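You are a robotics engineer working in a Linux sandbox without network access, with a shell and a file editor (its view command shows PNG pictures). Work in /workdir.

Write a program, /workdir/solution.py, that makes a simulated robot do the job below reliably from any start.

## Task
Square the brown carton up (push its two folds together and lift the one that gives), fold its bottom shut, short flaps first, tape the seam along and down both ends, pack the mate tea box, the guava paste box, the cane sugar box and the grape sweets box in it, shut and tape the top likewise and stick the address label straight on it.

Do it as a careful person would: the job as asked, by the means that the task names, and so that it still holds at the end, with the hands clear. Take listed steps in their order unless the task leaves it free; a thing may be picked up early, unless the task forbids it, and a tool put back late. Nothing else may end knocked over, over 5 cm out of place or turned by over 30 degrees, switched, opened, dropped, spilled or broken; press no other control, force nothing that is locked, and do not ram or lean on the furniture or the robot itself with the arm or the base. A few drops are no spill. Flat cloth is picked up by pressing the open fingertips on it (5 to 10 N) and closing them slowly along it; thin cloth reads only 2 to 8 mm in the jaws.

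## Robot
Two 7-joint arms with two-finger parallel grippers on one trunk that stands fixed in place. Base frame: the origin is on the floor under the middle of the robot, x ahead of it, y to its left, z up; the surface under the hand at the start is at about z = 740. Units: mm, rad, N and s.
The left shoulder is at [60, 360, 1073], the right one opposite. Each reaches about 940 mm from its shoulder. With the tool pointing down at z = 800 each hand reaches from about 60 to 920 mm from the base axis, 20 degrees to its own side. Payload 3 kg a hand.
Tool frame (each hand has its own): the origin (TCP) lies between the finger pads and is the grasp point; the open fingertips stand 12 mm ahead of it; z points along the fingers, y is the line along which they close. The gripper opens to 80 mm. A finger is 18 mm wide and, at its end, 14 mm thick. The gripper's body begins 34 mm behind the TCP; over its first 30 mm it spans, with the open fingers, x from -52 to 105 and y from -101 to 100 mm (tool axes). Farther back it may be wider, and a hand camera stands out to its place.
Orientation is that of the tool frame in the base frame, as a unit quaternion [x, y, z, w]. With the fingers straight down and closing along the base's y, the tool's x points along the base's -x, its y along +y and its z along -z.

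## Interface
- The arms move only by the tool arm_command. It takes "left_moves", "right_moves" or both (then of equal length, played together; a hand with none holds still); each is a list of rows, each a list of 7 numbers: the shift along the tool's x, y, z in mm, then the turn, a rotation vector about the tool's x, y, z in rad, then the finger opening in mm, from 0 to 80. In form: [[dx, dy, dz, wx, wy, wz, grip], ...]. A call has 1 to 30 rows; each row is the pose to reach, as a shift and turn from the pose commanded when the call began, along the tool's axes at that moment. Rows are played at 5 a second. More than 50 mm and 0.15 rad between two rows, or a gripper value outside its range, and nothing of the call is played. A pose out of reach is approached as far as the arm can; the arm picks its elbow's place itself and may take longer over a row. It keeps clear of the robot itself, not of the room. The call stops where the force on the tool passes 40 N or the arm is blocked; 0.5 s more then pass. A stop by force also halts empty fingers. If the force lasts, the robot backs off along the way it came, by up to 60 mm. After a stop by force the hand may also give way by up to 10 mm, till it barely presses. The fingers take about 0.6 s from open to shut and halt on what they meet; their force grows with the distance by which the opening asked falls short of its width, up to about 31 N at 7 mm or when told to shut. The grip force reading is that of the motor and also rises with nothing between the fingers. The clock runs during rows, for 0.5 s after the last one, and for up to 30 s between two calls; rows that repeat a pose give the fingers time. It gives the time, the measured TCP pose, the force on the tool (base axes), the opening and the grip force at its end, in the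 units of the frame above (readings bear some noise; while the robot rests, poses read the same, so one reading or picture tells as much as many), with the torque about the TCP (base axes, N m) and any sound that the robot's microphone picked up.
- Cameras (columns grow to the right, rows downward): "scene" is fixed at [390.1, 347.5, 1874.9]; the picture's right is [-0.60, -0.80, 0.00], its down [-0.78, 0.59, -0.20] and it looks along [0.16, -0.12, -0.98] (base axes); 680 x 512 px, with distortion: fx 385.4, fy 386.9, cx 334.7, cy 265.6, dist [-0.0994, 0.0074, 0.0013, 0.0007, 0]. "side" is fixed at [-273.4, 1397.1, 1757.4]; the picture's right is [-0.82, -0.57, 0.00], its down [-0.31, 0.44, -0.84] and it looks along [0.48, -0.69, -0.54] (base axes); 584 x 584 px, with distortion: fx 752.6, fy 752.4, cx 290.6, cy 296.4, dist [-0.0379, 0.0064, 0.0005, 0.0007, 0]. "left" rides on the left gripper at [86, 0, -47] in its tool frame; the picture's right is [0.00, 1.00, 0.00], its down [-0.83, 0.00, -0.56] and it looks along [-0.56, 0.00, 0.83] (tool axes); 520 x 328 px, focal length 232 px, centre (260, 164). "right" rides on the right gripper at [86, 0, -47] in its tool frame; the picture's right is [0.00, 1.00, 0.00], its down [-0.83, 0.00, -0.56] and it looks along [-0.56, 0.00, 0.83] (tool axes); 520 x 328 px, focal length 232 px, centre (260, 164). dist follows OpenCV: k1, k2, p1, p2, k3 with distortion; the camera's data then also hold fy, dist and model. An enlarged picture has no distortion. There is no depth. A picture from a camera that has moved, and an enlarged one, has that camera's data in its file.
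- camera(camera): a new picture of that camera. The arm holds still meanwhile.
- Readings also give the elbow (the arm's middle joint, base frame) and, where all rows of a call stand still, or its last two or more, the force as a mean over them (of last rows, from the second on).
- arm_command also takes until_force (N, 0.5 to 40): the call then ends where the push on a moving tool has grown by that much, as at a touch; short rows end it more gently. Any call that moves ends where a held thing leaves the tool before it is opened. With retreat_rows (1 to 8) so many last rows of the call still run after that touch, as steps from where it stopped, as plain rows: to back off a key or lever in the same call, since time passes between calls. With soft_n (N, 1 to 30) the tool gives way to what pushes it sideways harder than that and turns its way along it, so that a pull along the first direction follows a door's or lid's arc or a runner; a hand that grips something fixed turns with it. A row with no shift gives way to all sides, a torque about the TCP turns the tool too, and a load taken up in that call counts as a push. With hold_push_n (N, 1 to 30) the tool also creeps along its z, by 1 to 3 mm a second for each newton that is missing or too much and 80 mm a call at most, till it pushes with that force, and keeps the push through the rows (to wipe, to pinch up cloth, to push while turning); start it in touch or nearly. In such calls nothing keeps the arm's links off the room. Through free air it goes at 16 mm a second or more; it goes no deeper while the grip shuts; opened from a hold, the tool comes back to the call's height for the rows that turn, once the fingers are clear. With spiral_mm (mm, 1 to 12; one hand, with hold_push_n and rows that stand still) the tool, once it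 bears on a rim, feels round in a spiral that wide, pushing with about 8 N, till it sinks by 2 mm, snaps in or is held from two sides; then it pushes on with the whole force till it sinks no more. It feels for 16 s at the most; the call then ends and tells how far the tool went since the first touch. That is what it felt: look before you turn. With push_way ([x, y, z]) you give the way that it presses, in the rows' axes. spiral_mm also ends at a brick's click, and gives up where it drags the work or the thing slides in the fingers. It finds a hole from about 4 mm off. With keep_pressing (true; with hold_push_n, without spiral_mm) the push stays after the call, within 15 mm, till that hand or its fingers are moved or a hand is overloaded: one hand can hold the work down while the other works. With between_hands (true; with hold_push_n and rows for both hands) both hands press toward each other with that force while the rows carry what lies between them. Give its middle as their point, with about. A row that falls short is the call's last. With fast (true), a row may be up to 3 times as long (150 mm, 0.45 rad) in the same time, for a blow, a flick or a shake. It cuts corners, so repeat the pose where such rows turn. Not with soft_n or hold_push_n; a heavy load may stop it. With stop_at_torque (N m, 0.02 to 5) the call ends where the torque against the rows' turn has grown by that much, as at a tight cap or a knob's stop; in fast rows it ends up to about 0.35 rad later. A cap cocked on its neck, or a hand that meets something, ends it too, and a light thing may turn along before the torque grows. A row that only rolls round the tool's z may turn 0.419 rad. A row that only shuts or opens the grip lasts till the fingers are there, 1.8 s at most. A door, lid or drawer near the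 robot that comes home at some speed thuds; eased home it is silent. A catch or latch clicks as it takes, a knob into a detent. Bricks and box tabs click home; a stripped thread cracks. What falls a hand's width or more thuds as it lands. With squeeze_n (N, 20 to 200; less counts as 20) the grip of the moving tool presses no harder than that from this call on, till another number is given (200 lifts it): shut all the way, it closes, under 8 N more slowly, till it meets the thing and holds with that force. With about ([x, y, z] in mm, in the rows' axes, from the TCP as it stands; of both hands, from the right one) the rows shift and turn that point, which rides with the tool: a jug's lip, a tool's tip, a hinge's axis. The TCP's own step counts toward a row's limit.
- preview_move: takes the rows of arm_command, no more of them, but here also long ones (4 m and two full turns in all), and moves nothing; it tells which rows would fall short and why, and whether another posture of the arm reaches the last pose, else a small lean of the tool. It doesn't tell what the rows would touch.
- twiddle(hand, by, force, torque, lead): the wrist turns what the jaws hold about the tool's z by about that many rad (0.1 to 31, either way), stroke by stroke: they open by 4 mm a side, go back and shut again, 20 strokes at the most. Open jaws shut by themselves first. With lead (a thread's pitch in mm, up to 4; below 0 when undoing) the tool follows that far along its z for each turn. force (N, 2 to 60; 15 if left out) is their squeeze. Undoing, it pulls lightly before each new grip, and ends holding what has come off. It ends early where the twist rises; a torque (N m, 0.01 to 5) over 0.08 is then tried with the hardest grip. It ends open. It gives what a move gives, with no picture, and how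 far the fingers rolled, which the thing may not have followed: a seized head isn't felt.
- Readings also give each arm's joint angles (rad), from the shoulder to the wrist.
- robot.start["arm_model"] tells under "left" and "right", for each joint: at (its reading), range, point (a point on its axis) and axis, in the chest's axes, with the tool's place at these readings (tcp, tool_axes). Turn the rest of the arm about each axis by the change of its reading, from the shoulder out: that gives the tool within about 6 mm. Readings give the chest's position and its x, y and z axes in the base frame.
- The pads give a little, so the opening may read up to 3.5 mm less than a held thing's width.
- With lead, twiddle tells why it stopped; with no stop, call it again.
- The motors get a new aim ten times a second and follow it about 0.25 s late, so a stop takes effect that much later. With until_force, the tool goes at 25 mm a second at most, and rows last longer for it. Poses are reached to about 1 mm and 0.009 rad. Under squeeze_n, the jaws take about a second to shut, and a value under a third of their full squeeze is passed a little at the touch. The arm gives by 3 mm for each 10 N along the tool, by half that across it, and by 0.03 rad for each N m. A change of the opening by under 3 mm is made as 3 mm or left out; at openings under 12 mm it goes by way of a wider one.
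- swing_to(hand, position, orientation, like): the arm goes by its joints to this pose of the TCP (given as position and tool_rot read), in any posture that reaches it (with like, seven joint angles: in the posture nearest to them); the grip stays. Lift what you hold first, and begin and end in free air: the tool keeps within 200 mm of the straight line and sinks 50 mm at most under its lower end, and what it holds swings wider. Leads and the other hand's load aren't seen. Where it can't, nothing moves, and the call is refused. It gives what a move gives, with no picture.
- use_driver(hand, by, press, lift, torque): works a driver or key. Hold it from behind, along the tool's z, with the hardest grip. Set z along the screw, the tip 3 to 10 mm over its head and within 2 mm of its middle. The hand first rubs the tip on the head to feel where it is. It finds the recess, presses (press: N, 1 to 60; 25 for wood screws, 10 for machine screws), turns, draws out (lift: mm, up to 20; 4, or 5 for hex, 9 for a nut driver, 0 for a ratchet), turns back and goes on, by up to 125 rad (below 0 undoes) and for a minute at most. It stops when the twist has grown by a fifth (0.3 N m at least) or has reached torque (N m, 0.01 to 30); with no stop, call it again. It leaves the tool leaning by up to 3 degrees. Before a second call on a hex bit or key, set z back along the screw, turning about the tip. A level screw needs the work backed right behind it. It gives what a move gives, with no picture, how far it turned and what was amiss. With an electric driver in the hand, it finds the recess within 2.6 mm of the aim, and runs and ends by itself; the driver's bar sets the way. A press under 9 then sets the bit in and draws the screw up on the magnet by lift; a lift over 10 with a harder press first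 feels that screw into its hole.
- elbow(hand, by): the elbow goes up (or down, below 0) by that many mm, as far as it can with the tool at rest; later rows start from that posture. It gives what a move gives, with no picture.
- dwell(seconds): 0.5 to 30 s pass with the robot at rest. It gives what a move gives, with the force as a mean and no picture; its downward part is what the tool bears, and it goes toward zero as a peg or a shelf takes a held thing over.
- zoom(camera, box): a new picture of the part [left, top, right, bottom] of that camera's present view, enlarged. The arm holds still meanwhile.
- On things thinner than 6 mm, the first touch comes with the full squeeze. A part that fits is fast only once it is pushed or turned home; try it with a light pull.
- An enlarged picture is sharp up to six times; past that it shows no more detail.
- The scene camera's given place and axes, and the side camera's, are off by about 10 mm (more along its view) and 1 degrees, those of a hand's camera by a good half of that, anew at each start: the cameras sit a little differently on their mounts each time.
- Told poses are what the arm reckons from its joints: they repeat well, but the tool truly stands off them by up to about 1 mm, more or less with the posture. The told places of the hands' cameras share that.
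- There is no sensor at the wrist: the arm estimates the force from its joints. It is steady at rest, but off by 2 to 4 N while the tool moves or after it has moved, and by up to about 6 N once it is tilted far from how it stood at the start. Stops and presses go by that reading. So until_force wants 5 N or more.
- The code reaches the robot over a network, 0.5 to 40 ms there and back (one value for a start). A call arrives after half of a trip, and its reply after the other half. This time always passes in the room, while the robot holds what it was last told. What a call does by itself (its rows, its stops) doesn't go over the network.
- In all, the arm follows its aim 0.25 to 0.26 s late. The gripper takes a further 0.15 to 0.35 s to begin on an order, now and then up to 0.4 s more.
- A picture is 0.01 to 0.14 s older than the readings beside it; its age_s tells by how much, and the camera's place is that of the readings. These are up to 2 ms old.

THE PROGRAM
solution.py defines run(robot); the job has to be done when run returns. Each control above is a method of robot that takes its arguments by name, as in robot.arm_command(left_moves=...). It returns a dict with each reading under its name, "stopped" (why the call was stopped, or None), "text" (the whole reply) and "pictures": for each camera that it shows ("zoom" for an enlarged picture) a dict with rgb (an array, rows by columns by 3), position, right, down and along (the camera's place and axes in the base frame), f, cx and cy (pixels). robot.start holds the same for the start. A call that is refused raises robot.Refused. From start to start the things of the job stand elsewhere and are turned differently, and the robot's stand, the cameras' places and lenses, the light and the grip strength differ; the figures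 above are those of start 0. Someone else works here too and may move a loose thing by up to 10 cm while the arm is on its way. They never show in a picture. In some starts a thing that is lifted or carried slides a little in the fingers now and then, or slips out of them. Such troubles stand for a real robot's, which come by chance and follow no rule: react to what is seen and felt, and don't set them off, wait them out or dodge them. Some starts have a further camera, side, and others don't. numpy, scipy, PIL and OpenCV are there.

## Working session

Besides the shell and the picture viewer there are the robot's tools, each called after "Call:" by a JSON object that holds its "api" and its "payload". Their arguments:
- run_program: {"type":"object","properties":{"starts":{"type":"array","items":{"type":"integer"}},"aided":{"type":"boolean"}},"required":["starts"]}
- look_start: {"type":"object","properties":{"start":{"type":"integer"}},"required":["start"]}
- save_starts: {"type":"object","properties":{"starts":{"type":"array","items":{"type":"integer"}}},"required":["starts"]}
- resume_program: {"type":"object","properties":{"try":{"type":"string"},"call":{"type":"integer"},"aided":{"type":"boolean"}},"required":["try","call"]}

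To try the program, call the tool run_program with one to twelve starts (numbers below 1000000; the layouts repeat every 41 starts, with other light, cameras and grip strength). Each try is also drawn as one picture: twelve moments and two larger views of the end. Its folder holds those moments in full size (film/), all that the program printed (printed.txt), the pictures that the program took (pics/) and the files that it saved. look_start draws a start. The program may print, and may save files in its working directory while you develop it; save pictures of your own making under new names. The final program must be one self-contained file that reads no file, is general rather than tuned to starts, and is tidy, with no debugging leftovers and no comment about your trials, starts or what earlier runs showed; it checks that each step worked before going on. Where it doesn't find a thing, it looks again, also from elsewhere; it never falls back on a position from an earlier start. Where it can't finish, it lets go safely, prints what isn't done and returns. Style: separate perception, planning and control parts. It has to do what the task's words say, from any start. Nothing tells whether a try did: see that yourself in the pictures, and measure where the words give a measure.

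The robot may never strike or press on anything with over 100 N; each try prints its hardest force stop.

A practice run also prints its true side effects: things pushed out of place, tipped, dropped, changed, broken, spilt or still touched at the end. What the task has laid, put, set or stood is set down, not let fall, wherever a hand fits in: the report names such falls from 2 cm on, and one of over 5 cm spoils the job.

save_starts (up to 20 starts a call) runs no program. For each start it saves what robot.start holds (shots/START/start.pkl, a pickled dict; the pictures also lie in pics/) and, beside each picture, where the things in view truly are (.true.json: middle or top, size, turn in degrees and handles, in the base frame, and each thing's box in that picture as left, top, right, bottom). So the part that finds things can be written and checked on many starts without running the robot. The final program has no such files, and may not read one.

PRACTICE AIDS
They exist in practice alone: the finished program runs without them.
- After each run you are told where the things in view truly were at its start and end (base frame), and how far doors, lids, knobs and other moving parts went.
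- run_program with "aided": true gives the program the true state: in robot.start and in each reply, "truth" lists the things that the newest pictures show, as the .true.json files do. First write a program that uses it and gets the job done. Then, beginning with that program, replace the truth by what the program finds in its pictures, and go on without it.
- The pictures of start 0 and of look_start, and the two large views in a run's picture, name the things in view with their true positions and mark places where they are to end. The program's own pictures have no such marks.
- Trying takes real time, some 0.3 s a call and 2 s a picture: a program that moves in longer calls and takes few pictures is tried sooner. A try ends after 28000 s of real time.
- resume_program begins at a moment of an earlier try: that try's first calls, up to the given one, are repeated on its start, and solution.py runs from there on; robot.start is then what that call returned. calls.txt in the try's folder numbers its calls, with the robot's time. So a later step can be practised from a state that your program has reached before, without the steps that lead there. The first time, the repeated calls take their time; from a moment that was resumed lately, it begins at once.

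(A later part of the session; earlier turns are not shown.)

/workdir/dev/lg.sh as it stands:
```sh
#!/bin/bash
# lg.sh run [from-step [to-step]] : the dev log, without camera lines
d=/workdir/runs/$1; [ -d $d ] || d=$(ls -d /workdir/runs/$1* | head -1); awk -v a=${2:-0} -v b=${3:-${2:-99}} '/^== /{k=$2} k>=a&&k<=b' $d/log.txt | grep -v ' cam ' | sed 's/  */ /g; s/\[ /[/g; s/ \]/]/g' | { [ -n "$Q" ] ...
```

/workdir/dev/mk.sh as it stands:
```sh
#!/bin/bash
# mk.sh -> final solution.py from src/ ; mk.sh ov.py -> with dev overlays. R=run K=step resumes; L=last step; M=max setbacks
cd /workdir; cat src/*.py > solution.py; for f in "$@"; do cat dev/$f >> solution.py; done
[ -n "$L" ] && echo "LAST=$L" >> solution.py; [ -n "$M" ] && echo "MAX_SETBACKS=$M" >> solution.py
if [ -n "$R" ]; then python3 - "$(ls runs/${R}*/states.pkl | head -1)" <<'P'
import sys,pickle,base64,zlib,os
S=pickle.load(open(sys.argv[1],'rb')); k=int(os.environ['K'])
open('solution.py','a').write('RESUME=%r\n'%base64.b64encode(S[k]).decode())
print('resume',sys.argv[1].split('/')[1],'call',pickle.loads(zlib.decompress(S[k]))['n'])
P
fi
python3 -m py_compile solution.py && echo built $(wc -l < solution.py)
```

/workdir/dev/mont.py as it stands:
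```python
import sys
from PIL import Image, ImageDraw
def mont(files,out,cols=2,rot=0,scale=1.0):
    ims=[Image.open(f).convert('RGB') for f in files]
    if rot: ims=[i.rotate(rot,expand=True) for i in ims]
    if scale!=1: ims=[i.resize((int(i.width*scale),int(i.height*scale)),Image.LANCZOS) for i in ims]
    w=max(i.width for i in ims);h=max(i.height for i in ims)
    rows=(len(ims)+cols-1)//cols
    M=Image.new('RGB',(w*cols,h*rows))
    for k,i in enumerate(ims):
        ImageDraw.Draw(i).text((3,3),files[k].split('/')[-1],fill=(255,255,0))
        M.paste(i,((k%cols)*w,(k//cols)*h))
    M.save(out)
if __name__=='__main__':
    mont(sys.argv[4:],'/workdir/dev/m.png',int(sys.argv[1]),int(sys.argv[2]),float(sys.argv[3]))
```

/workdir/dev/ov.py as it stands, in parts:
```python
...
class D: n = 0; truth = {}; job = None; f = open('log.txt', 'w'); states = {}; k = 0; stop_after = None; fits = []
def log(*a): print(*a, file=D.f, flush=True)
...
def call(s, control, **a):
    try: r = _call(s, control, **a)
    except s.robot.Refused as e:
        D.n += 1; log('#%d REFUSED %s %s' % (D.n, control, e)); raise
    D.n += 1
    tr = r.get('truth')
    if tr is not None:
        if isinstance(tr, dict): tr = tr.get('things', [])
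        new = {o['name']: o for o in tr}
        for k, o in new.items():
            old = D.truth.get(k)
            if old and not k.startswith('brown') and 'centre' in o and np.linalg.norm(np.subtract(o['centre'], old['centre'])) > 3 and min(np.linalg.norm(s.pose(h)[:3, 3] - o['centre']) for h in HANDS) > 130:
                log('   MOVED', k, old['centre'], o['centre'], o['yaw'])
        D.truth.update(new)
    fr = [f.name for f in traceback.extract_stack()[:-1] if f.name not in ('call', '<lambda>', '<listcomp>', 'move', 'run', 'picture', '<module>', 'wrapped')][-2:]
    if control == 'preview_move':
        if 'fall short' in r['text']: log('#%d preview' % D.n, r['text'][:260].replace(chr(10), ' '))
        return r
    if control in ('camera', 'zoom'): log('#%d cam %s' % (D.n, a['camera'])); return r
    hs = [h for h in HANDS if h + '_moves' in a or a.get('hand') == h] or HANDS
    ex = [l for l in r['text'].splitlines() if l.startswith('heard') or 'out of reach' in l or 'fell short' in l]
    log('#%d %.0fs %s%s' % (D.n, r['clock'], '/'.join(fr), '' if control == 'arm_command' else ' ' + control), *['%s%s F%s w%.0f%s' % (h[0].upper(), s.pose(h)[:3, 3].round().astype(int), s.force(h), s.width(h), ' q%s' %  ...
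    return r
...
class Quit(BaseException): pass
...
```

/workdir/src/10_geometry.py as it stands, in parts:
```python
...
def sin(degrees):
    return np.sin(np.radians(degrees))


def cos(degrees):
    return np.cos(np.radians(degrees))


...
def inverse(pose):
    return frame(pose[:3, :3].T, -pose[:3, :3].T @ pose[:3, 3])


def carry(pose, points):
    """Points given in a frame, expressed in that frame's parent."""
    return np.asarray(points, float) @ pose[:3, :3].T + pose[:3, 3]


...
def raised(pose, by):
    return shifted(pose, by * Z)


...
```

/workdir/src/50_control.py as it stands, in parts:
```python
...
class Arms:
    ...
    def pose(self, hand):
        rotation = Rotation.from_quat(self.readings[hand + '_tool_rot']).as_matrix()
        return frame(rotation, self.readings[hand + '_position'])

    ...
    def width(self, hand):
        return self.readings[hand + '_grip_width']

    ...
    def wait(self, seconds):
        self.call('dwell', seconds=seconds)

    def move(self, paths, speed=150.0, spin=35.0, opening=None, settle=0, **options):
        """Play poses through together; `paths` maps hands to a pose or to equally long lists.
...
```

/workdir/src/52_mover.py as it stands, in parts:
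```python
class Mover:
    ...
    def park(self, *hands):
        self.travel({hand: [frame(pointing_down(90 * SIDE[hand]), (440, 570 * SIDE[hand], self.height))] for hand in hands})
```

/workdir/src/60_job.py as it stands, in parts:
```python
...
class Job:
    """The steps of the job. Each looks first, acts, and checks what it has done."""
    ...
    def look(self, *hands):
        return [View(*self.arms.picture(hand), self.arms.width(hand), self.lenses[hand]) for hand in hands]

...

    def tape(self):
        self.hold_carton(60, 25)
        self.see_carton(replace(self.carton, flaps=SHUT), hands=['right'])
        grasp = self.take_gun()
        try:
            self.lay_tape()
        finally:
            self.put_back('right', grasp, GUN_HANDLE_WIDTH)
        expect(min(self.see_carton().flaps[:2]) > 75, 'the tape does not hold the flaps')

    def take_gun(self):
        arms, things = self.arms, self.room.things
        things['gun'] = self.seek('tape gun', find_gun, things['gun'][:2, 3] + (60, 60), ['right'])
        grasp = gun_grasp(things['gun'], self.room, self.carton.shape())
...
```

```bash
cd /workdir; python3 - <<'E'
s=open('dev/ov.py').read()
s=s.replace("    log('#%d %.0fs %s%s' %","""    g = D.truth.get('red tape gun')
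    if g and tr is not None and 'red tape gun' in new and s.opening['right'] == 0 and 15 < s.width('right') < 30:
        a_, b_ = carry(inverse(s.pose('right')), [g['handles'][0], g['centre']]); d_ = b_ - a_; dr = np.arctan2(d_[2], -d_[0])
        ex.insert(0, 'GUN droop %.0f dx %.0f dz %.0f f%.0f' % (np.degrees(dr), 55 - a_[0] * np.cos(dr) + a_[2] * np.sin(dr), a_[2] * np.cos(dr) + a_[0] * np.sin(dr) - 2, r['right_grip_force']))
    log('#%d %.0fs %s%s' %""")
open('dev/ov.py','w').write(s)
open('dev/x2.py','w').write('''
def tape(self):
    arms = self.arms
    self.mover.park('left')
    grasp = self.take_gun()
    for _ in range(3): arms.wait(2)
    v = self.look('right')
    arms.move({'right': raised(grasp, 120)}, speed=50); arms.wait(3)
    arms.move({'right': raised(grasp, 300)}, speed=240); arms.wait(3)
    v = self.look('right')
    raise Quit()
Job.tape = tape
''')
E
R=060_start6 K=4 dev/mk.sh ov.py x2.py
```

```text
resume 060_start6 call 101
built 1863
```

Call:
{"api": "resume_program", "payload": {"try": "060_start6", "call": 101, "aided": true}}

```text
start 6: the program ran to its end; ended at 176 s after 21 calls; force stops 0; side effects: parcel gun is still touched; picture: runs/061_start6/film.png
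truly, at the start (base frame, mm): brown carton middle [681.0, 109.0, 742.0], turned -80.0 degrees; mate tea box middle [640.0, 297.0, 759.0], turned 6.0 degrees; brown carton inside top [628.0, 99.0, 818.0], turned -80.0 degrees; guava paste box middle [625.0, 382.0, 757.0], turned -13.0 degrees; cane sugar box middle [903.0, 257.0, 755.0], turned 90.0 degrees; grape sweets box middle [775.0, 323.0, 756.0], turned 1.0 degrees; address label middle [610.0, -445.0, 815.0], turned -93.0 degrees; brown carton back bottom flap middle [611.0, -56.0, 751.0], turned to 0.0 degrees (shut 90.0, open 0.0); red tape gun middle [730.0, -246.0, 769.0], turned 2.0 degrees; brown carton back wall middle [708.0, -38.0, 751.0], turned to 178.0 degrees (shut 90.0, open 0.0); brown carton back top flap middle [806.0, -20.0, 751.0], turned to 0.0 degrees (shut 90.0, open 0.0); brown carton left bottom flap middle [582.0, 126.0, 748.0], turned to 0.0 degrees (shut 90.0, open 0.0); label feeder middle [636.0, -446.0, 777.0], turned -93.0 degrees; brown carton front bottom flap middle [584.0, 91.0, 742.0], turned to 0.0 degrees (shut 90.0, open 0.0); brown carton left wall middle [675.0, 144.0, 748.0], turned to 2.0 degrees (shut 90.0, open 0.0); table football ball middle [631.0, 518.0, 763.0], turned 177.0 degrees
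truly, at the end (base frame, mm): brown carton middle [560.0, 20.0, 876.0], turned -92.0 degrees; mate tea box middle [640.0, 297.0, 759.0], turned 6.0 degrees; brown carton inside top [637.0, 18.0, 931.0], turned -92.0 degrees; guava paste box middle [625.0, 382.0, 757.0], turned -13.0 degrees; cane sugar box middle [903.0, 257.0, 755.0], turned 90.0 degrees; grape sweets box middle [775.0, 323.0, 756.0], turned 1.0 degrees; address label middle [610.0, -445.0, 815.0], turned -93.0 degrees; red tape gun middle [727.0, -247.0, 1056.0], turned 2.0 degrees; brown carton right bottom flap middle [635.0, -55.0, 932.0], turned to 92.6 degrees (shut 90.0, open 0.0); brown carton right wall middle [634.0, -93.0, 876.0], turned to 90.3 degrees (shut 90.0, open 0.0); brown carton back bottom flap middle [686.0, 18.0, 963.0], turned to 48.0 degrees (shut 90.0, open 0.0); brown carton front bottom flap middle [588.0, 20.0, 964.0], turned to 45.9 degrees (shut 90.0, open 0.0); brown carton right top flap middle [634.0, -93.0, 782.0], turned to -0.0 degrees (shut 90.0, open 0.0); brown carton back wall middle [714.0, 17.0, 876.0], turned to 89.7 degrees (shut 90.0, open 0.0); label feeder middle [636.0, -446.0, 777.0], turned -93.0 degrees; brown carton left bottom flap middle [640.0, 92.0, 933.0], turned to 90.5 degrees (shut 90.0, open 0.0)
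truly, parts that move: brown carton back bottom flap turns from 90 (shut) to 0 (open) degrees: 0 at the start, -2.5 to 85.2 on the way, 48 at the end; brown carton back wall turns from 90 (shut) to 0 (open) degrees: 178 at the start, 45 to 178 on the way, 89.7 at the end; brown carton back top flap turns from 90 (shut) to 0 (open) degrees: 0 at the start, 0 to 2 on the way, 0.6 at the end; brown carton left bottom flap turns from 90 (shut) to 0 (open) degrees: 0 at the start, 0 to 149.8 on the way, 90.5 at the end; brown carton front bottom flap turns from 90 (shut) to 0 (open) degrees: 0 at the start, -1.2 to 82.3 on the way, 45.9 at the end; brown carton left wall turns from 90 (shut) to 0 (open) degrees: 2 at the start, 2 to 135 on the way, 90.3 at the end; brown carton left top flap turns from 90 (shut) to 0 (open) degrees: 0 at the start, 0 to 0 on the way, 0 at the end; brown carton front top flap turns from 90 (shut) to 0 (open) degrees: 0 at the start, -0.6 to 1.3 on the way, 1.3 at the end
```

```bash
cd /workdir; W=260 dev/lg.sh 061 4 | grep GUN | sed 's/|.*GUN/GUN/' | cut -c1-150; python3 dev/mont.py 3 0 1 $(ls runs/061*/pics/*right.png | tail -3)
```

```text
#112 156s take_gun/grip R[694 -265 771] F[-0.6 0.6 0.1] w22 GUN droop 0 dx -1 dz -0 f25
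#113 158s tape/take_gun R[693 -266 811] F[0.8 1.3 -5.7] w22 GUN droop 0 dx -1 dz -1 f25
#114 160s tape/wait dwell L[440 570 1152] F[0.9 0.3 0.4] w80 R[693 -266 811] F[0.6 1.2 -5.7] w22 GUN droop 0 dx -1 dz -0 f25
#115 163s tape/wait dwell L[440 570 1152] F[0.8 0.2 0.6] w80 R[693 -266 811] F[0.6 1.5 -5.7] w22 GUN droop 0 dx -1 dz -0 f25
#116 165s tape/wait dwell L[440 570 1152] F[0.7 0.4 0.5] w80 R[693 -266 811] F[0.6 1.2 -5.5] w22 GUN droop 0 dx -1 dz -0 f25
#118 168s _run_code/tape R[693 -265 890] F[0.3 -0.5 -6.3] w22 GUN droop 0 dx -1 dz -0 f24
#119 171s tape/wait dwell L[440 570 1152] F[0.2 -0.5 -0.7] w80 R[693 -265 890] F[0.5 -0.5 -6.1] w22 GUN droop 0 dx -1 dz -0 f25
#120 172s _run_code/tape R[693 -266 1071] F[1. 0.1 -5.4] w22 GUN droop 20 dx -0 dz 1 f25
#121 176s tape/wait dwell L[440 570 1152] F[1. 0.5 0.3] w80 R[693 -265 1071] F[0.5 0.1 -5.5] w22 GUN droop 20 dx -0 dz 1 f25
```

View /workdir/dev/m.png

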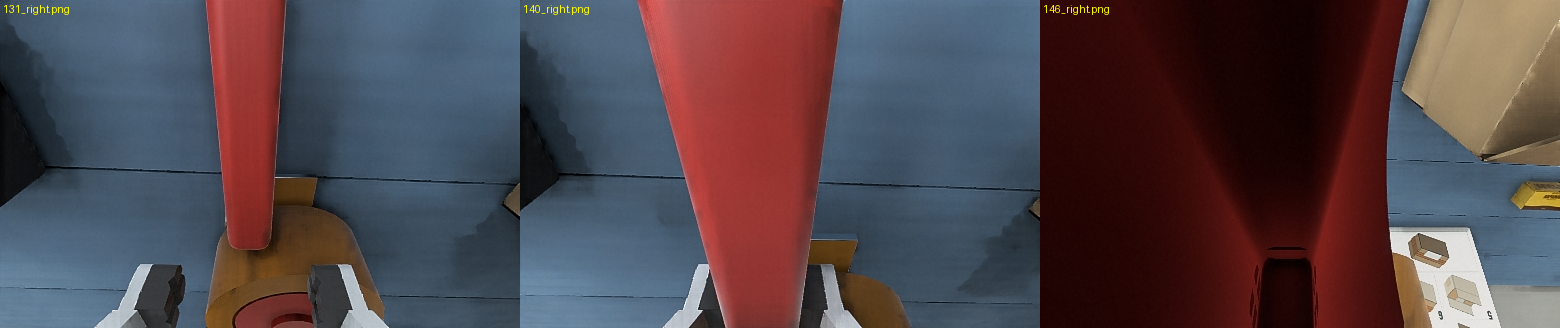

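```bash
cd /workdir
for s in 1 26 36; do Q=1 W=300 dev/lg.sh 060_start$s 4 | grep -A5 "tape/take_gun R.*w2" | grep -v take_gun | cut -c1-135| sed 's/F\[[^]]*\]//; s/|.*//'; done; echo; W=210 dev/lg.sh 060_start7 1 | cut -c1-200 | head -22; W=210 dev/lg.sh 060_start13 1 | head -22
```

```text
#121 168s travel/rise R[673 -237 1225]  w22 
#122 preview right hand would fall short: row 6, 7, 8, 9, 10 (row 6: the arm would meet the other arm; short by 217.0 mm and 3.857 rad;
#123 173s lay_tape/travel R[589 -139 1212]  w22 q[0.6 -0.3 -0.1 2.4 -2.3 0.7 -0.7] 
#124 174s lay_tape/travel R[589 -138 1153]  w22 q[0.6 -0.2 -0.1 2.5 -2.4 0.8 -0.6] 
#125 177s tape/lay_tape R[590 -224 1022]  w22 
#130 178s travel/rise R[725 -189 1212]  w0 
 SETBACK stopped in row 11 (right hand): the held thing left the tool; the commanded pose is now the measured one
#131 180s _run_code/let_go L[649 125 993]  w72 
#132 181s _run_code/let_go R[725 -189 1253]  w0 
== 4 taping the bottom (after call 132)
#134 180s travel/rise R[653 -192 1212]  w22 
#135 preview right hand would fall short: row 6, 7, 8, 9, 10 (row 6: the arm would meet the other arm; short by 212.0 mm and 3.77 rad; 
#136 185s lay_tape/travel R[580 -127 1211]  w22 q[0.6 -0.3 -0.1 2.4 -2.3 0.7 -0.7] 
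#137 186s lay_tape/travel R[579 -126 1154]  w22 q[0.6 -0.2 -0.1 2.5 -2.4 0.8 -0.6] 
#138 189s tape/lay_tape R[581 -212 1022]  w22 

== 1 squaring the carton (after call 16)
#19 21s look_from/travel L[599 104 1130] F[-0.9 -0.2 0.3] w80 R[599 -276 1130] F[1.8 2.2 0.] w80 | C[630 -12 742] y-97 t0 w2 
 carton [619.3 -87. -7.] skew -88.0 [0 0 0 0] sup 0.89/1392 moved [-0.4 -0.6 -0.] err[-1.5 -0.6 -0.2] -0.0 | C[630 -12 742] y-97 t0 w2 
#23 24s drag/travel R[619 -87 1130] F[-0.7 0.4 0.3] w80 | C[630 -12 742] y-97 t0 w2 
#24 26s drag/travel R[620 -87 806] F[0.1 0.5 0.1] w80 | C[630 -12 742] y-97 t0 w2 
 carton [617.5 -89.9 -7.3] skew -88.0 [0 0 0 0] sup 0.84/193 moved [-1.8 -3. -0.3] err[-3. -3.6 -0.2] -0.3 | C[630 -12 742] y-97 t0 w2 
#26 27s square/drag R[620 -87 766] F[1.1 0.5 -0.1] w80 | C[630 -12 742] y-97 t0 w2 
#27 29s square/drag R[620 -87 764] F[-5.3 -3.9 23.2] w80 | C[630 -12 742] y-97 t0 w2 
#28 32s square/drag R[516 -81 764] F[8.7 0.5 20.1] w79 | C[536 -7 742] y-98 t0 w2 
#29 34s square/drag R[509 -83 784] F[1.2 -0.6 -0.9] w80 | C[531 -7 742] y-98 t0 w2 
#30 36s travel/rise R[509 -82 1130] F[1.8 -0.2 -0.4] w80 | C[531 -7 742] y-98 t0 w2 
#33 38s look_from/travel L[501 107 1130] F[-1.2 -0.7 0.2] w80 R[501 -272 1130] F[0.2 0.3 -0.7] w80 | C[531 -7 742] y-98 t0 w2 
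 carton [520.1 -81.2 -8.2] skew -88.0 [0 0 0 0] sup 0.91/1443 moved [10.8 1.7 -1.2] err[-0.2 -0. -0.2] -0.2 | C[531 -7 742] y-98 t0 w2 
#38 41s square/travel L[514 123 1130] F[0. 0. 0.3] w30 R[457 -273 1130] F[1. 1.8 -1.4] w30 | C[531 -7 742] y-98 t0 w2 
#39 43s square/travel L[514 122 812] F[-0.4 -0.5 0.1] w30 R[457 -273 814] F[0.5 2. 0.] w30 | C[531 -7 742] y-98 t0 w2 
 carton [519.7 -82.6 -8.] skew -88.0 [0 0 0 0] sup 0.79/849 moved [-0.4 -1.3 0.2] err[-0.9 -1.3 -0.2] 0.0 | C[531 -7 742] y-98 t0 w2 
#42 45s _run_code/square L[514 123 753] F[-1.1 0.7 2.1] w30 R[457 -274 753] F[0.2 0.2 -0.4] w30 | C[531 -7 742] y-98 t0 w2 
#43 46s _run_code/square L[513 116 753] F[1.9 14.3 1.5] w30 R[458 -268 753] F[-3. -13.5 4.6] w30 | C[533 -6 742] y-98 t0 w2 
#44 48s _run_code/square L[514 116 753] F[3.2 26.7 2.5] w30 R[458 -267 753] F[-4.8 -27. 5.9] w30 | C[533 -6 742] y-98 t0 w2 
#45 49s _run_code/square L[514 116 753] F[4.1 31.3 3.] w30 R[457 -267 753] F[-6. -32.1 7.5] w30 | C[533 -6 742] y-98 t0 w2 
#46 50s _run_code/square L[514 116 753] F[3.5 31.5 3.1] w30 R[457 -266 760] F[-5.6 -31.2 0.4] w30 | C[533 -6 742] y-98 t0 w5 
#47 51s _run_code/square L[514 117 753] F[2.5 27.9 2.8] w30 R[458 -264 777] F[-3.7 -29.1 0.7] w30 | C[533 -6 742] y-98 t0 w11 
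== 1 squaring the carton (after call 16)
#19 22s look_from/travel L[542 133 1130] F[-0.6 0.8 -0.3] w80 R[542 -246 1130] F[0.3 2.1 0.] w80 | C[534 14 742] y-69 t0 w2 
 carton [561.4 -57.2 21.] skew -88.0 [0 0 0 0] sup 0.92/1759 moved [-0.2 0.1 -0.] err[0.5 -1.2 -0.2] -0.0 | C[534 14 742] y-69 t0 w2 
#24 23s square/travel L[490 131 1130] F[-0.2 1.1 -0.3] w30 R[634 -244 1130] F[-2.9 1.9 0.3] w30 | C[534 14 742] y-69 t0 w2 
#25 25s square/travel L[489 130 812] F[-1.1 0.7 0.4] w30 R[633 -243 815] F[0. 1.1 1.1] w30 | C[534 14 742] y-69 t0 w2 
 carton [560.1 -56.1 21.1] skew -88.0 [0 0 0 0] sup 0.53/577 moved [-1.3 1.1 0.1] err[-0.9 -0.1 -0.2] 0.1 | C[534 14 742] y-69 t0 w2 
#28 28s _run_code/square L[490 130 754] F[-1.9 0.9 4.5] w30 R[633 -243 754] F[-0.7 1.1 0.7] w30 | C[534 14 742] y-69 t0 w2 
#29 29s _run_code/square L[492 123 754] F[-6.4 12.9 6.1] w30 R[630 -238 754] F[3.9 -10. 1.2] w30 | C[534 13 742] y-69 t0 w2 
#30 30s _run_code/square L[494 122 754] F[-9.5 23.7 9.9] w30 R[630 -239 754] F[7. -19.8 0.1] w30 | C[535 12 742] y-69 t0 w2 
#31 31s _run_code/square L[494 122 754] F[-12.6 31.2 11.7] w30 R[630 -239 754] F[10.7 -25.9 -0.1] w30 | C[535 12 742] y-69 t0 w2 
#32 32s _run_code/square L[494 122 754] F[-12.4 33.2 11.5] w30 R[630 -238 764] F[10.8 -27.5 0.4] w30 | C[535 12 742] y-69 t0 w6 
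#33 33s _run_code/square L[494 122 754] F[-11.9 27.3 7.9] w30 R[630 -236 780] F[9.3 -23.9 1.5] w30 | C[535 12 742] y-69 t0 w12 
#34 34s _run_code/square L[493 123 754] F[-6.8 22. -0.9] w30 R[629 -232 794] F[7.5 -19.9 2.6] w30 | C[535 12 742] y-69 t0 w18 
#35 35s _run_code/square L[492 122 768] F[-7. 18.5 -1.3] w30 R[627 -228 808] F[6.2 -17.5 4.7] w30 | C[535 11 749] y-69 t4 w27 
#36 37s _run_code/square L[494 119 799] F[-5.5 15. 1.4] w30 R[624 -221 825] F[5.2 -13.9 5.8] w30 | C[536 9 765] y-69 t12 w43 
#37 38s _run_code/square L[497 111 829] F[-8.2 16.5 5.1] w30 R[620 -211 842] F[4.7 -13.5 8.1] w30 | C[538 5 780] y-69 t21 w59 
#38 39s _run_code/square L[502 101 850] F[0. 2.6 -0.4] w30 R[616 -195 858] F[0. -0.2 0.4] w30 | C[541 -2 793] y-69 t26 w76 stopped in row 3 (left hand): the force on the tool passed its limit at 40 N (the readi
 SETBACK stopped in row 3 (left hand): the force on the tool passed its limit at 40 N (the readings are from after the stop); the commanded pose is now the measured one
#39 41s _run_code/let_go L[501 102 890] F[-0.7 0.9 -1.4] w30 | C[536 5 819] y-70 t33 w76 
#40 42s _run_code/let_go R[615 -195 899] F[-0.3 0.1 -1.5] w30 | C[539 -2 832] y-70 t26 w76 
== 1 squaring the carton (after call 40)
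#41 44s travel/rise L[501 103 1131] F[-1.8 1.6 -0.5] w30 R[614 -195 1130] F[0.5 -0.1 -0.1] w30 | C[538 0 1070] y-70 t28 w76 
```

```bash
cd /workdir; wc -l src/*.py; cat src/00_head.py src/10_geometry.py src/20_shapes.py
```

```text
   25 src/00_head.py
  107 src/10_geometry.py
  153 src/20_shapes.py
  238 src/30_perception.py
  128 src/32_finders.py
  161 src/40_planning.py
  333 src/42_moves.py
  125 src/50_control.py
   67 src/52_mover.py
  397 src/60_job.py
 1734 total
"""Square a flat carton, tape its bottom, pack four boxes, tape its top and label it.

The file has five parts: geometry and shapes, perception, planning, control and the job.
Lengths are in mm, angles in degrees unless they are joint angles, forces in N.
A pose or frame is a 4 x 4 matrix in the robot's base frame.
"""
import itertools
from contextlib import contextmanager
from dataclasses import dataclass, field, replace
from functools import partial

import cv2
import numpy as np
from scipy.optimize import least_squares
from scipy.spatial.transform import Rotation

HANDS = ('left', 'right')
SIDE = {'left': 1, 'right': -1}
TABLE = 740.0


class Setback(Exception):
    """A step did not have the effect that it should have."""


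# ======================================================================== geometry

X, Y, Z = np.eye(3)


def vec(*values):
    return np.array(values, float)


def unit(v):
    return np.asarray(v, float) / np.linalg.norm(v)


def sin(degrees):
    return np.sin(np.radians(degrees))


def cos(degrees):
    return np.cos(np.radians(degrees))


def wrap(degrees, period=360.0):
    return (degrees + period / 2) % period - period / 2


def azimuth(v):
    return np.degrees(np.arctan2(v[1], v[0]))


def turn(axis, degrees):
    """Rotation matrix about a unit axis."""
    return cv2.Rodrigues(np.asarray(axis, float) * np.radians(degrees))[0]


def frame(rotation=None, origin=(0, 0, 0)):
    m = np.eye(4)
    if rotation is not None:
        m[:3, :3] = rotation
    m[:3, 3] = origin
    return m


def planar(x, y, yaw, z=0.0):
    return frame(turn(Z, yaw), (x, y, z))


def yaw_of(pose):
    return azimuth(pose[:3, 0])


def inverse(pose):
    return frame(pose[:3, :3].T, -pose[:3, :3].T @ pose[:3, 3])


def carry(pose, points):
    """Points given in a frame, expressed in that frame's parent."""
    return np.asarray(points, float) @ pose[:3, :3].T + pose[:3, 3]


def shifted(pose, by):
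    return frame(pose[:3, :3], pose[:3, 3] + by)


def raised(pose, by):
    return shifted(pose, by * Z)


def at_height(pose, z):
    return raised(pose, z - pose[2, 3])


def backed(pose, by):
    """A tool pose drawn back along its fingers."""
    return shifted(pose, -by * pose[:3, 2])


def rotation_vector(matrix):
    return Rotation.from_matrix(matrix).as_rotvec()


def blend(a, b, share):
    step = rotation_vector(a[:3, :3].T @ b[:3, :3]) * share
    return frame(a[:3, :3] @ cv2.Rodrigues(step)[0], a[:3, 3] + (b[:3, 3] - a[:3, 3]) * share)


def apart(a, b):
    """Distance and angle between two poses."""
    angle = np.linalg.norm(rotation_vector(a[:3, :3].T @ b[:3, :3]))
    return np.linalg.norm(a[:3, 3] - b[:3, 3]), np.degrees(angle)


def grid(xs, ys, zs):
    return np.array(list(itertools.product(xs, ys, zs)), float)


def corners(size):
    return grid(*[(-s / 2, s / 2) for s in size])


def pointing_down(heading, lean=0.0, roll=0.0):
    """Tool orientation with the fingers down and the camera toward `heading`.

    `lean` tips the hand's top toward the camera's side, `roll` tips it to the left of that side.
    """
    return turn(Z, heading) @ turn(Y, lean) @ turn(X, 180 - roll)


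# ======================================================================== shapes
# A shape is a list of convex prisms, each an array of its lower and its upper ring of corners.

BOARD = 3.6                      # thickness of the carton's board
LONG, SHORT = 220.0, 150.0       # inner length and width of the carton
DEPTH = 121.0                    # between the creases of the long flaps
STEP = 4.0                       # the short flaps are creased this much deeper
FLAP = 76.0
HALF_LONG, HALF_SHORT = LONG / 2 + BOARD, SHORT / 2 + BOARD

BOXES = {                        # colour and size, in the order of packing
    'mate tea box': ('green', (100.0, 56.0, 38.0)),
    'guava paste box': ('red', (95.0, 54.0, 34.0)),
    'cane sugar box': ('yellow', (90.0, 52.0, 30.0)),
    'grape sweets box': ('purple', (95.0, 50.0, 32.0)),
}

# The tape gun's frame: x from the middle of the handle toward the roller, y toward the roll.
GUN_HEIGHT = 58.0
GUN_ROLLER = vec(235, -33, 0)
GUN_ROLL = vec(129.5, 26, 0)
GUN_HANDLE_WIDTH = 22.0

# The label's frame: x from its free end toward the feeder.
LABEL = (114.0, 76.0, 0.4)
LABEL_HEIGHT = 75.0

TIP = 10.0                       # from the tool's origin to the fingertips
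FINGER = vec(18, 14)             # width and thickness at the tip


def block(size, centre=(0, 0, 0)):
    ring = vec((-1, -1, 0), (1, -1, 0), (1, 1, 0), (-1, 1, 0))
    return np.stack([ring - Z, ring + Z]) * np.asarray(size) / 2 + centre


def span(x, y, z):
    """A block between two limits along each axis."""
    limits = vec(x, y, z)
    return block(np.ptp(limits, axis=1), limits.mean(axis=1))


def drum(radius, height, centre, sides=16):
    angles = np.arange(sides) * 360 / sides
    ring = radius * np.c_[cos(angles), sin(angles), np.zeros(sides)]
    return np.stack([ring - Z * height / 2, ring + Z * height / 2]) + centre


def placed(pose, shape):
    return [carry(pose, prism) for prism in shape]


def edge_points(prism, count):
    """Points along all edges of a prism, as an array of edges by points."""
    lower, upper = prism
    starts = np.concatenate([lower, upper, lower])
    ends = np.concatenate([np.roll(lower, 1, 0), np.roll(upper, 1, 0), upper])
    return starts[:, None] + (ends - starts)[:, None] * np.linspace(0, 1, count)[:, None]


def outline(shape, count=5):
    return np.concatenate([edge_points(prism, count).reshape(-1, 3) for prism in shape])


def gun_shape():
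    return [span((-60, 70), (-11, 11), (-15, 15)), drum(55, 50, GUN_ROLL),
            span((70, 247), (-46, 0), (-GUN_HEIGHT / 2, GUN_HEIGHT / 2))]


def gun_red_shape():
    return [span((-60, 71), (-11, 11), (-14, 14)), drum(37, 1, GUN_ROLL + 27 * Z, 24)]


def feeder_shape():
    return [span((-34, 86), (-59, 59), (-LABEL_HEIGHT, 0)), block(LABEL)]


def finger_shape(opening):
    """Both fingers, in the tool's frame."""
    inner = opening / 2
    prisms = []
    for side in (1, -1):
        ring = vec((-9, 0, 0), (9, 0, 0), (9, side, 0), (-9, side, 0))
        prisms.append(np.stack([ring * (1, 14, 1) + (0, side * inner, TIP),
                                ring * (1.2, 26, 1) + (0, side * inner, -34)]))
    return prisms


def hand_body_shape():
    """The gripper's body, its plug, its camera and the wrist, in the tool's frame."""
    return [span((-20, 20), (-102, 102), (-100, -34)), span((-55, -20), (-17, 17), (-88, -50)),
            span((20, 112), (-17, 17), (-90, -55)), drum(48, 150, (0, 0, -175), 8)]


@dataclass
class Carton:
    """The squared carton.

    Its frame lies in its middle, with y along the long walls and z toward the end being worked on.
    Flaps are listed for the sides +x, -x, +y and -y: 0 is in line with the wall, 90 is shut.
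    """
    frame: np.ndarray
    skew: float = 0.0
    flaps: tuple = (0, 0, 0, 0)
    other_flaps: tuple = (0, 0, 0, 0)

    def shape(self):
        slant = vec(cos(self.skew), sin(self.skew), 0)
        sides = [(SHORT / 2 * slant, Y, LONG, DEPTH / 2), (-SHORT / 2 * slant, -Y, LONG, DEPTH / 2),
                 (LONG / 2 * Y, -slant, SHORT, DEPTH / 2 - STEP), (-LONG / 2 * Y, slant, SHORT, DEPTH / 2 - STEP)]
        prisms = []
        for (middle, along, length, reach), flap, other in zip(sides, self.flaps, self.other_flaps):
            wall = frame(np.c_[np.cross(along, Z), along, Z], middle)
            prisms.append(carry(wall, span((0, BOARD), (-length / 2, length / 2), (-reach, reach))))
            for end, angle in ((1, flap), (-1, other)):
                hinge = wall @ frame(turn(Y, -end * angle), (BOARD / 2, 0, end * reach))
                prisms.append(carry(hinge, block((BOARD, length - 4, FLAP), (0, 0, end * FLAP / 2))))
        return placed(self.frame, prisms)

    def moved(self, dx, dy, yaw):
        pose = frame(turn(Z, yaw) @ self.frame[:3, :3], self.frame[:3, 3] + (dx, dy, 0))
        return replace(self, frame=pose)

    @property
    def standing(self):
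        return self.frame[2, 2] > 0.7

    @property
    def ground(self):
        """A level frame on the floor under the carton, with y along the long walls."""
        return planar(*self.frame[:2, 3], azimuth(self.frame[:3, 1]) - 90)

    @property
    def crease(self):
        """For a standing carton: the height of the upper long flaps' creases."""
        return self.frame[2, 3] + DEPTH / 2


OPEN, SHUT = (0, 0, 0, 0), (90, 90, 90, 90)
FLAT = -88.0                     # the skew of the flat carton


def standing_carton(x, y, yaw, shut_below, flaps=OPEN):
    height = TABLE + DEPTH / 2 + (BOARD / 2 if shut_below else FLAP)
    return Carton(planar(x, y, yaw, height), 0.0, flaps, SHUT if shut_below else OPEN)


def lying_carton(x, y, yaw, skew=0.0, shut_behind=False):
    """The carton on a long wall; `yaw` is the way from the worked end to the other one."""
    pose = planar(x, y, yaw, TABLE + SHORT / 2 * cos(skew) + BOARD) @ frame(turn(Y, -90))
    return Carton(pose, skew, OPEN, SHUT if shut_behind else OPEN)
```

```bash
cd /workdir; cat src/50_control.py src/52_mover.py
```

```text
# ======================================================================== control

class Arms:
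    """Moves the two arms and keeps track of what they were told and what they report."""

    ROWS_PER_SECOND = 5
    ROWS_PER_CALL = 30

    def __init__(self, robot):
        self.robot = robot
        self.readings = robot.start
        self.sounds = []
        self.aim = {hand: self.pose(hand) for hand in HANDS}
        self.opening = {hand: float(np.clip(self.width(hand), 0, 80)) for hand in HANDS}

    def call(self, control, **arguments):
        reply = getattr(self.robot, control)(**arguments)
        if 'left_position' in reply:
            self.readings = reply
        self.sounds += [line for line in reply['text'].splitlines() if line.startswith('heard')]
        return reply

    def pose(self, hand):
        rotation = Rotation.from_quat(self.readings[hand + '_tool_rot']).as_matrix()
        return frame(rotation, self.readings[hand + '_position'])

    def force(self, hand):
        return np.array(self.readings[hand + '_contact_force'])

    def width(self, hand):
        return self.readings[hand + '_grip_width']

    def holds(self, hand, width):
        """Whether the fingers are shut on something about that wide."""
        return self.opening[hand] == 0 and abs(self.width(hand) + 1.5 - width) < 6

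    def joints(self, hand):
        return np.array(self.readings[hand + '_joint angles'])

    def picture(self, hand):
        """A picture from a hand's camera, with the pose of that hand."""
        return self.call('camera', camera=hand)['pictures'][hand], self.pose(hand)

    def wait(self, seconds):
        self.call('dwell', seconds=seconds)

    def move(self, paths, speed=150.0, spin=35.0, opening=None, settle=0, **options):
        """Play poses through together; `paths` maps hands to a pose or to equally long lists.

        Raises Setback if a force stops the move (unless it was asked to) or a hand falls short.
        """
        self.opening.update(opening or {})
        rows = self._rows(paths, speed, spin, settle)
        count = len(next(iter(rows.values())))
        for part in np.array_split(np.arange(count), -(-count // self.ROWS_PER_CALL)):
            moves = {hand + '_moves': [self._row(hand, poses[i]) for i in part] for hand, poses in rows.items()}
            reply = self.call('arm_command', **moves, **options)
            short = [hand for hand, poses in rows.items() if self._fell_short(hand, poses[part[-1]], reply)]
            for hand, poses in rows.items():
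                self.aim[hand] = self.pose(hand) if reply['stopped'] or hand in short else poses[part[-1]]
            if reply['stopped'] and 'until_force' in options:
                return reply
            if reply['stopped'] or short:
                raise Setback(reply['stopped'] or f'the {short[0]} hand fell short of its aim')
        return reply

    def grip(self, openings, settle=3, **options):
        """Move the fingers alone; if a knock halts them, they are told once more."""
        try:
            self.move({hand: self.aim[hand] for hand in openings}, opening=openings, settle=settle, **options)
        except Setback:
            self.move({hand: self.aim[hand] for hand in openings}, settle=settle, **options)

    def resume_aim(self, *hands):
        """A stop shifts the commanded pose by an untold amount; in free air the measured pose gives it back."""
        for hand in hands:
            distance, angle = apart(self.aim[hand], self.pose(hand))
            if distance > 1.8 or angle > 0.8:
                self.aim[hand] = self.pose(hand)

    def can_follow(self, paths):
        """Whether the arms, from their present postures, reach all poses of their paths."""
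        for hand, path in paths.items():
            rows = [self._row(hand, pose) for pose in path]
            text = self.call('preview_move', **{hand + '_moves': rows})['text']
            if 'fall short' in text and 'other arm' not in text:
                return False
        return True

    def swing(self, hand, pose, posture):
        """Go to a pose by the joints, through free air; False if there is no way."""
        try:
            reply = self.call('swing_to', hand=hand, position=pose[:3, 3].tolist(), like=posture.tolist(),
                              orientation=Rotation.from_matrix(pose[:3, :3]).as_quat().tolist())
        except self.robot.Refused:
            return False
        self.aim[hand] = self.pose(hand) if reply['stopped'] else pose
        if reply['stopped']:
            raise Setback(reply['stopped'])
        return True

    def _rows(self, paths, speed, spin, settle):
        paths = {hand: [path] if isinstance(path, np.ndarray) else list(path) for hand, path in paths.items()}
        per_row = vec(min(speed, 240), min(spin, 41)) / self.ROWS_PER_SECOND
        rows = {hand: [] for hand in paths}
        last = dict(self.aim)
        for goals in zip(*paths.values()):
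            goals = dict(zip(paths, goals))
            count = max(1, int(np.ceil(max(np.max(apart(last[hand], goals[hand]) / per_row) for hand in goals))))
            for hand, goal in goals.items():
                rows[hand] += [blend(last[hand], goal, (i + 1) / count) for i in range(count)]
            last = goals
        return {hand: poses + poses[-1:] * settle for hand, poses in rows.items()}

    def _row(self, hand, pose):
        step = inverse(self.aim[hand]) @ pose
        return [*step[:3, 3].tolist(), *rotation_vector(step[:3, :3]).tolist(), float(self.opening[hand])]

    def _fell_short(self, hand, goal, reply):
        distance, angle = apart(self.pose(hand), goal)
        if 'out of reach' in reply['text']:
            return distance > 5 or angle > 2
        return distance > 18 or angle > 8


class Mover:
    """Takes the hands from one piece of work to the next, high over the table."""

    CRUISE = 1130.0

    def __init__(self, arms, room):
        self.arms, self.room = arms, room
        start = arms.robot.start
        chest = frame(np.transpose(start['chest axes']), start['chest position'])
        self.models = {hand: Arm(start['arm_model'][hand], chest, SIDE[hand]) for hand in HANDS}
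        self.height = self.CRUISE

    def aloft(self, hand, pose, joints):
        """The way up to cruising height, and the posture there; it bends toward the shoulder if the arm runs out."""
        model = self.models[hand]
        rise = max(self.height + 60 * abs(pose[2, 1]) - pose[2, 3], 0)
        inward = unit((model.points[0] - pose[:3, 3]) * (1, 1, 0))
        for straight, drawn in itertools.product((0.5, 0.3, 0.15), range(0, 240, 30)):
            way = [raised(pose, straight * rise), shifted(pose, rise * Z + drawn * inward)]
            track = model.follow([pose] + way, joints)
            if track is not None and track[:, 3].min() > min(0.6, joints[3] - 0.2) and track[-1, 3] > min(0.75, joints[3] - 0.05):
                return way, track[-1]
        return [raised(pose, 50), raised(pose, 100)], joints

    def rise(self, *hands):
        ways = {hand: self.aloft(hand, self.arms.aim[hand], self.arms.joints(hand))[0] for hand in hands}
        ways = {hand: way for hand, way in ways.items() if apart(self.arms.aim[hand], way[-1])[0] > 5}
        if ways:
            self.arms.move(ways, speed=240, settle=1)
        self.arms.resume_aim(*hands)

    def travel(self, paths, opening=None, more=()):
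        """Bring hands to the first poses of their paths, in postures that can follow those paths."""
        self.rise(*paths)
        highs, descents = {}, {}
        for hand, path in paths.items():
            model = self.models[hand]
            comfort, track = model.best_track(path, self.room, more)
            if track is None:
                raise Setback(f'the work is out of the {hand} arm\'s reach')
            (via, high), posture = self.aloft(hand, path[0], track[0])
            across = model.follow([self.arms.aim[hand], high], self.arms.joints(hand))
            if not (model.comfort(across, self.room) > 0.2
                    and model.comfort(model.follow([high, via] + path, across[-1]), self.room, more) > comfort - 0.15
                    and self.arms.can_follow({hand: [high, via] + path})):
                self.swing(hand, high, posture)
            highs[hand], descents[hand] = high, [via, path[0]]
        if opening or any(apart(self.arms.aim[hand], high)[0] > 1 or apart(self.arms.aim[hand], high)[1] > 1 for hand, high in highs.items()):
            self.arms.move(highs, 240, 41, opening)
        if any(apart(self.arms.aim[hand], path[0])[0] > 1 for hand, path in paths.items()):
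            self.arms.move(descents, speed=200)

    def swing(self, hand, pose, posture):
        """Change an arm's posture; the other hand makes way if it is free and there is no way past it."""
        other = HANDS[hand == 'left']
        if self.arms.swing(hand, pose, posture):
            return
        aside = self.arms.aim[other]
        if aside[2, 3] > self.CRUISE - 10 and SIDE[other] * aside[1, 3] < 450:
            self.arms.move({other: frame(aside[:3, :3], (520, 500 * SIDE[other], aside[2, 3]))}, speed=240)
        if not self.arms.swing(hand, pose, posture):
            raise Setback(f'the {hand} arm finds no way to its work')

    def park(self, *hands):
        self.travel({hand: [frame(pointing_down(90 * SIDE[hand]), (440, 570 * SIDE[hand], self.height))] for hand in hands})
```

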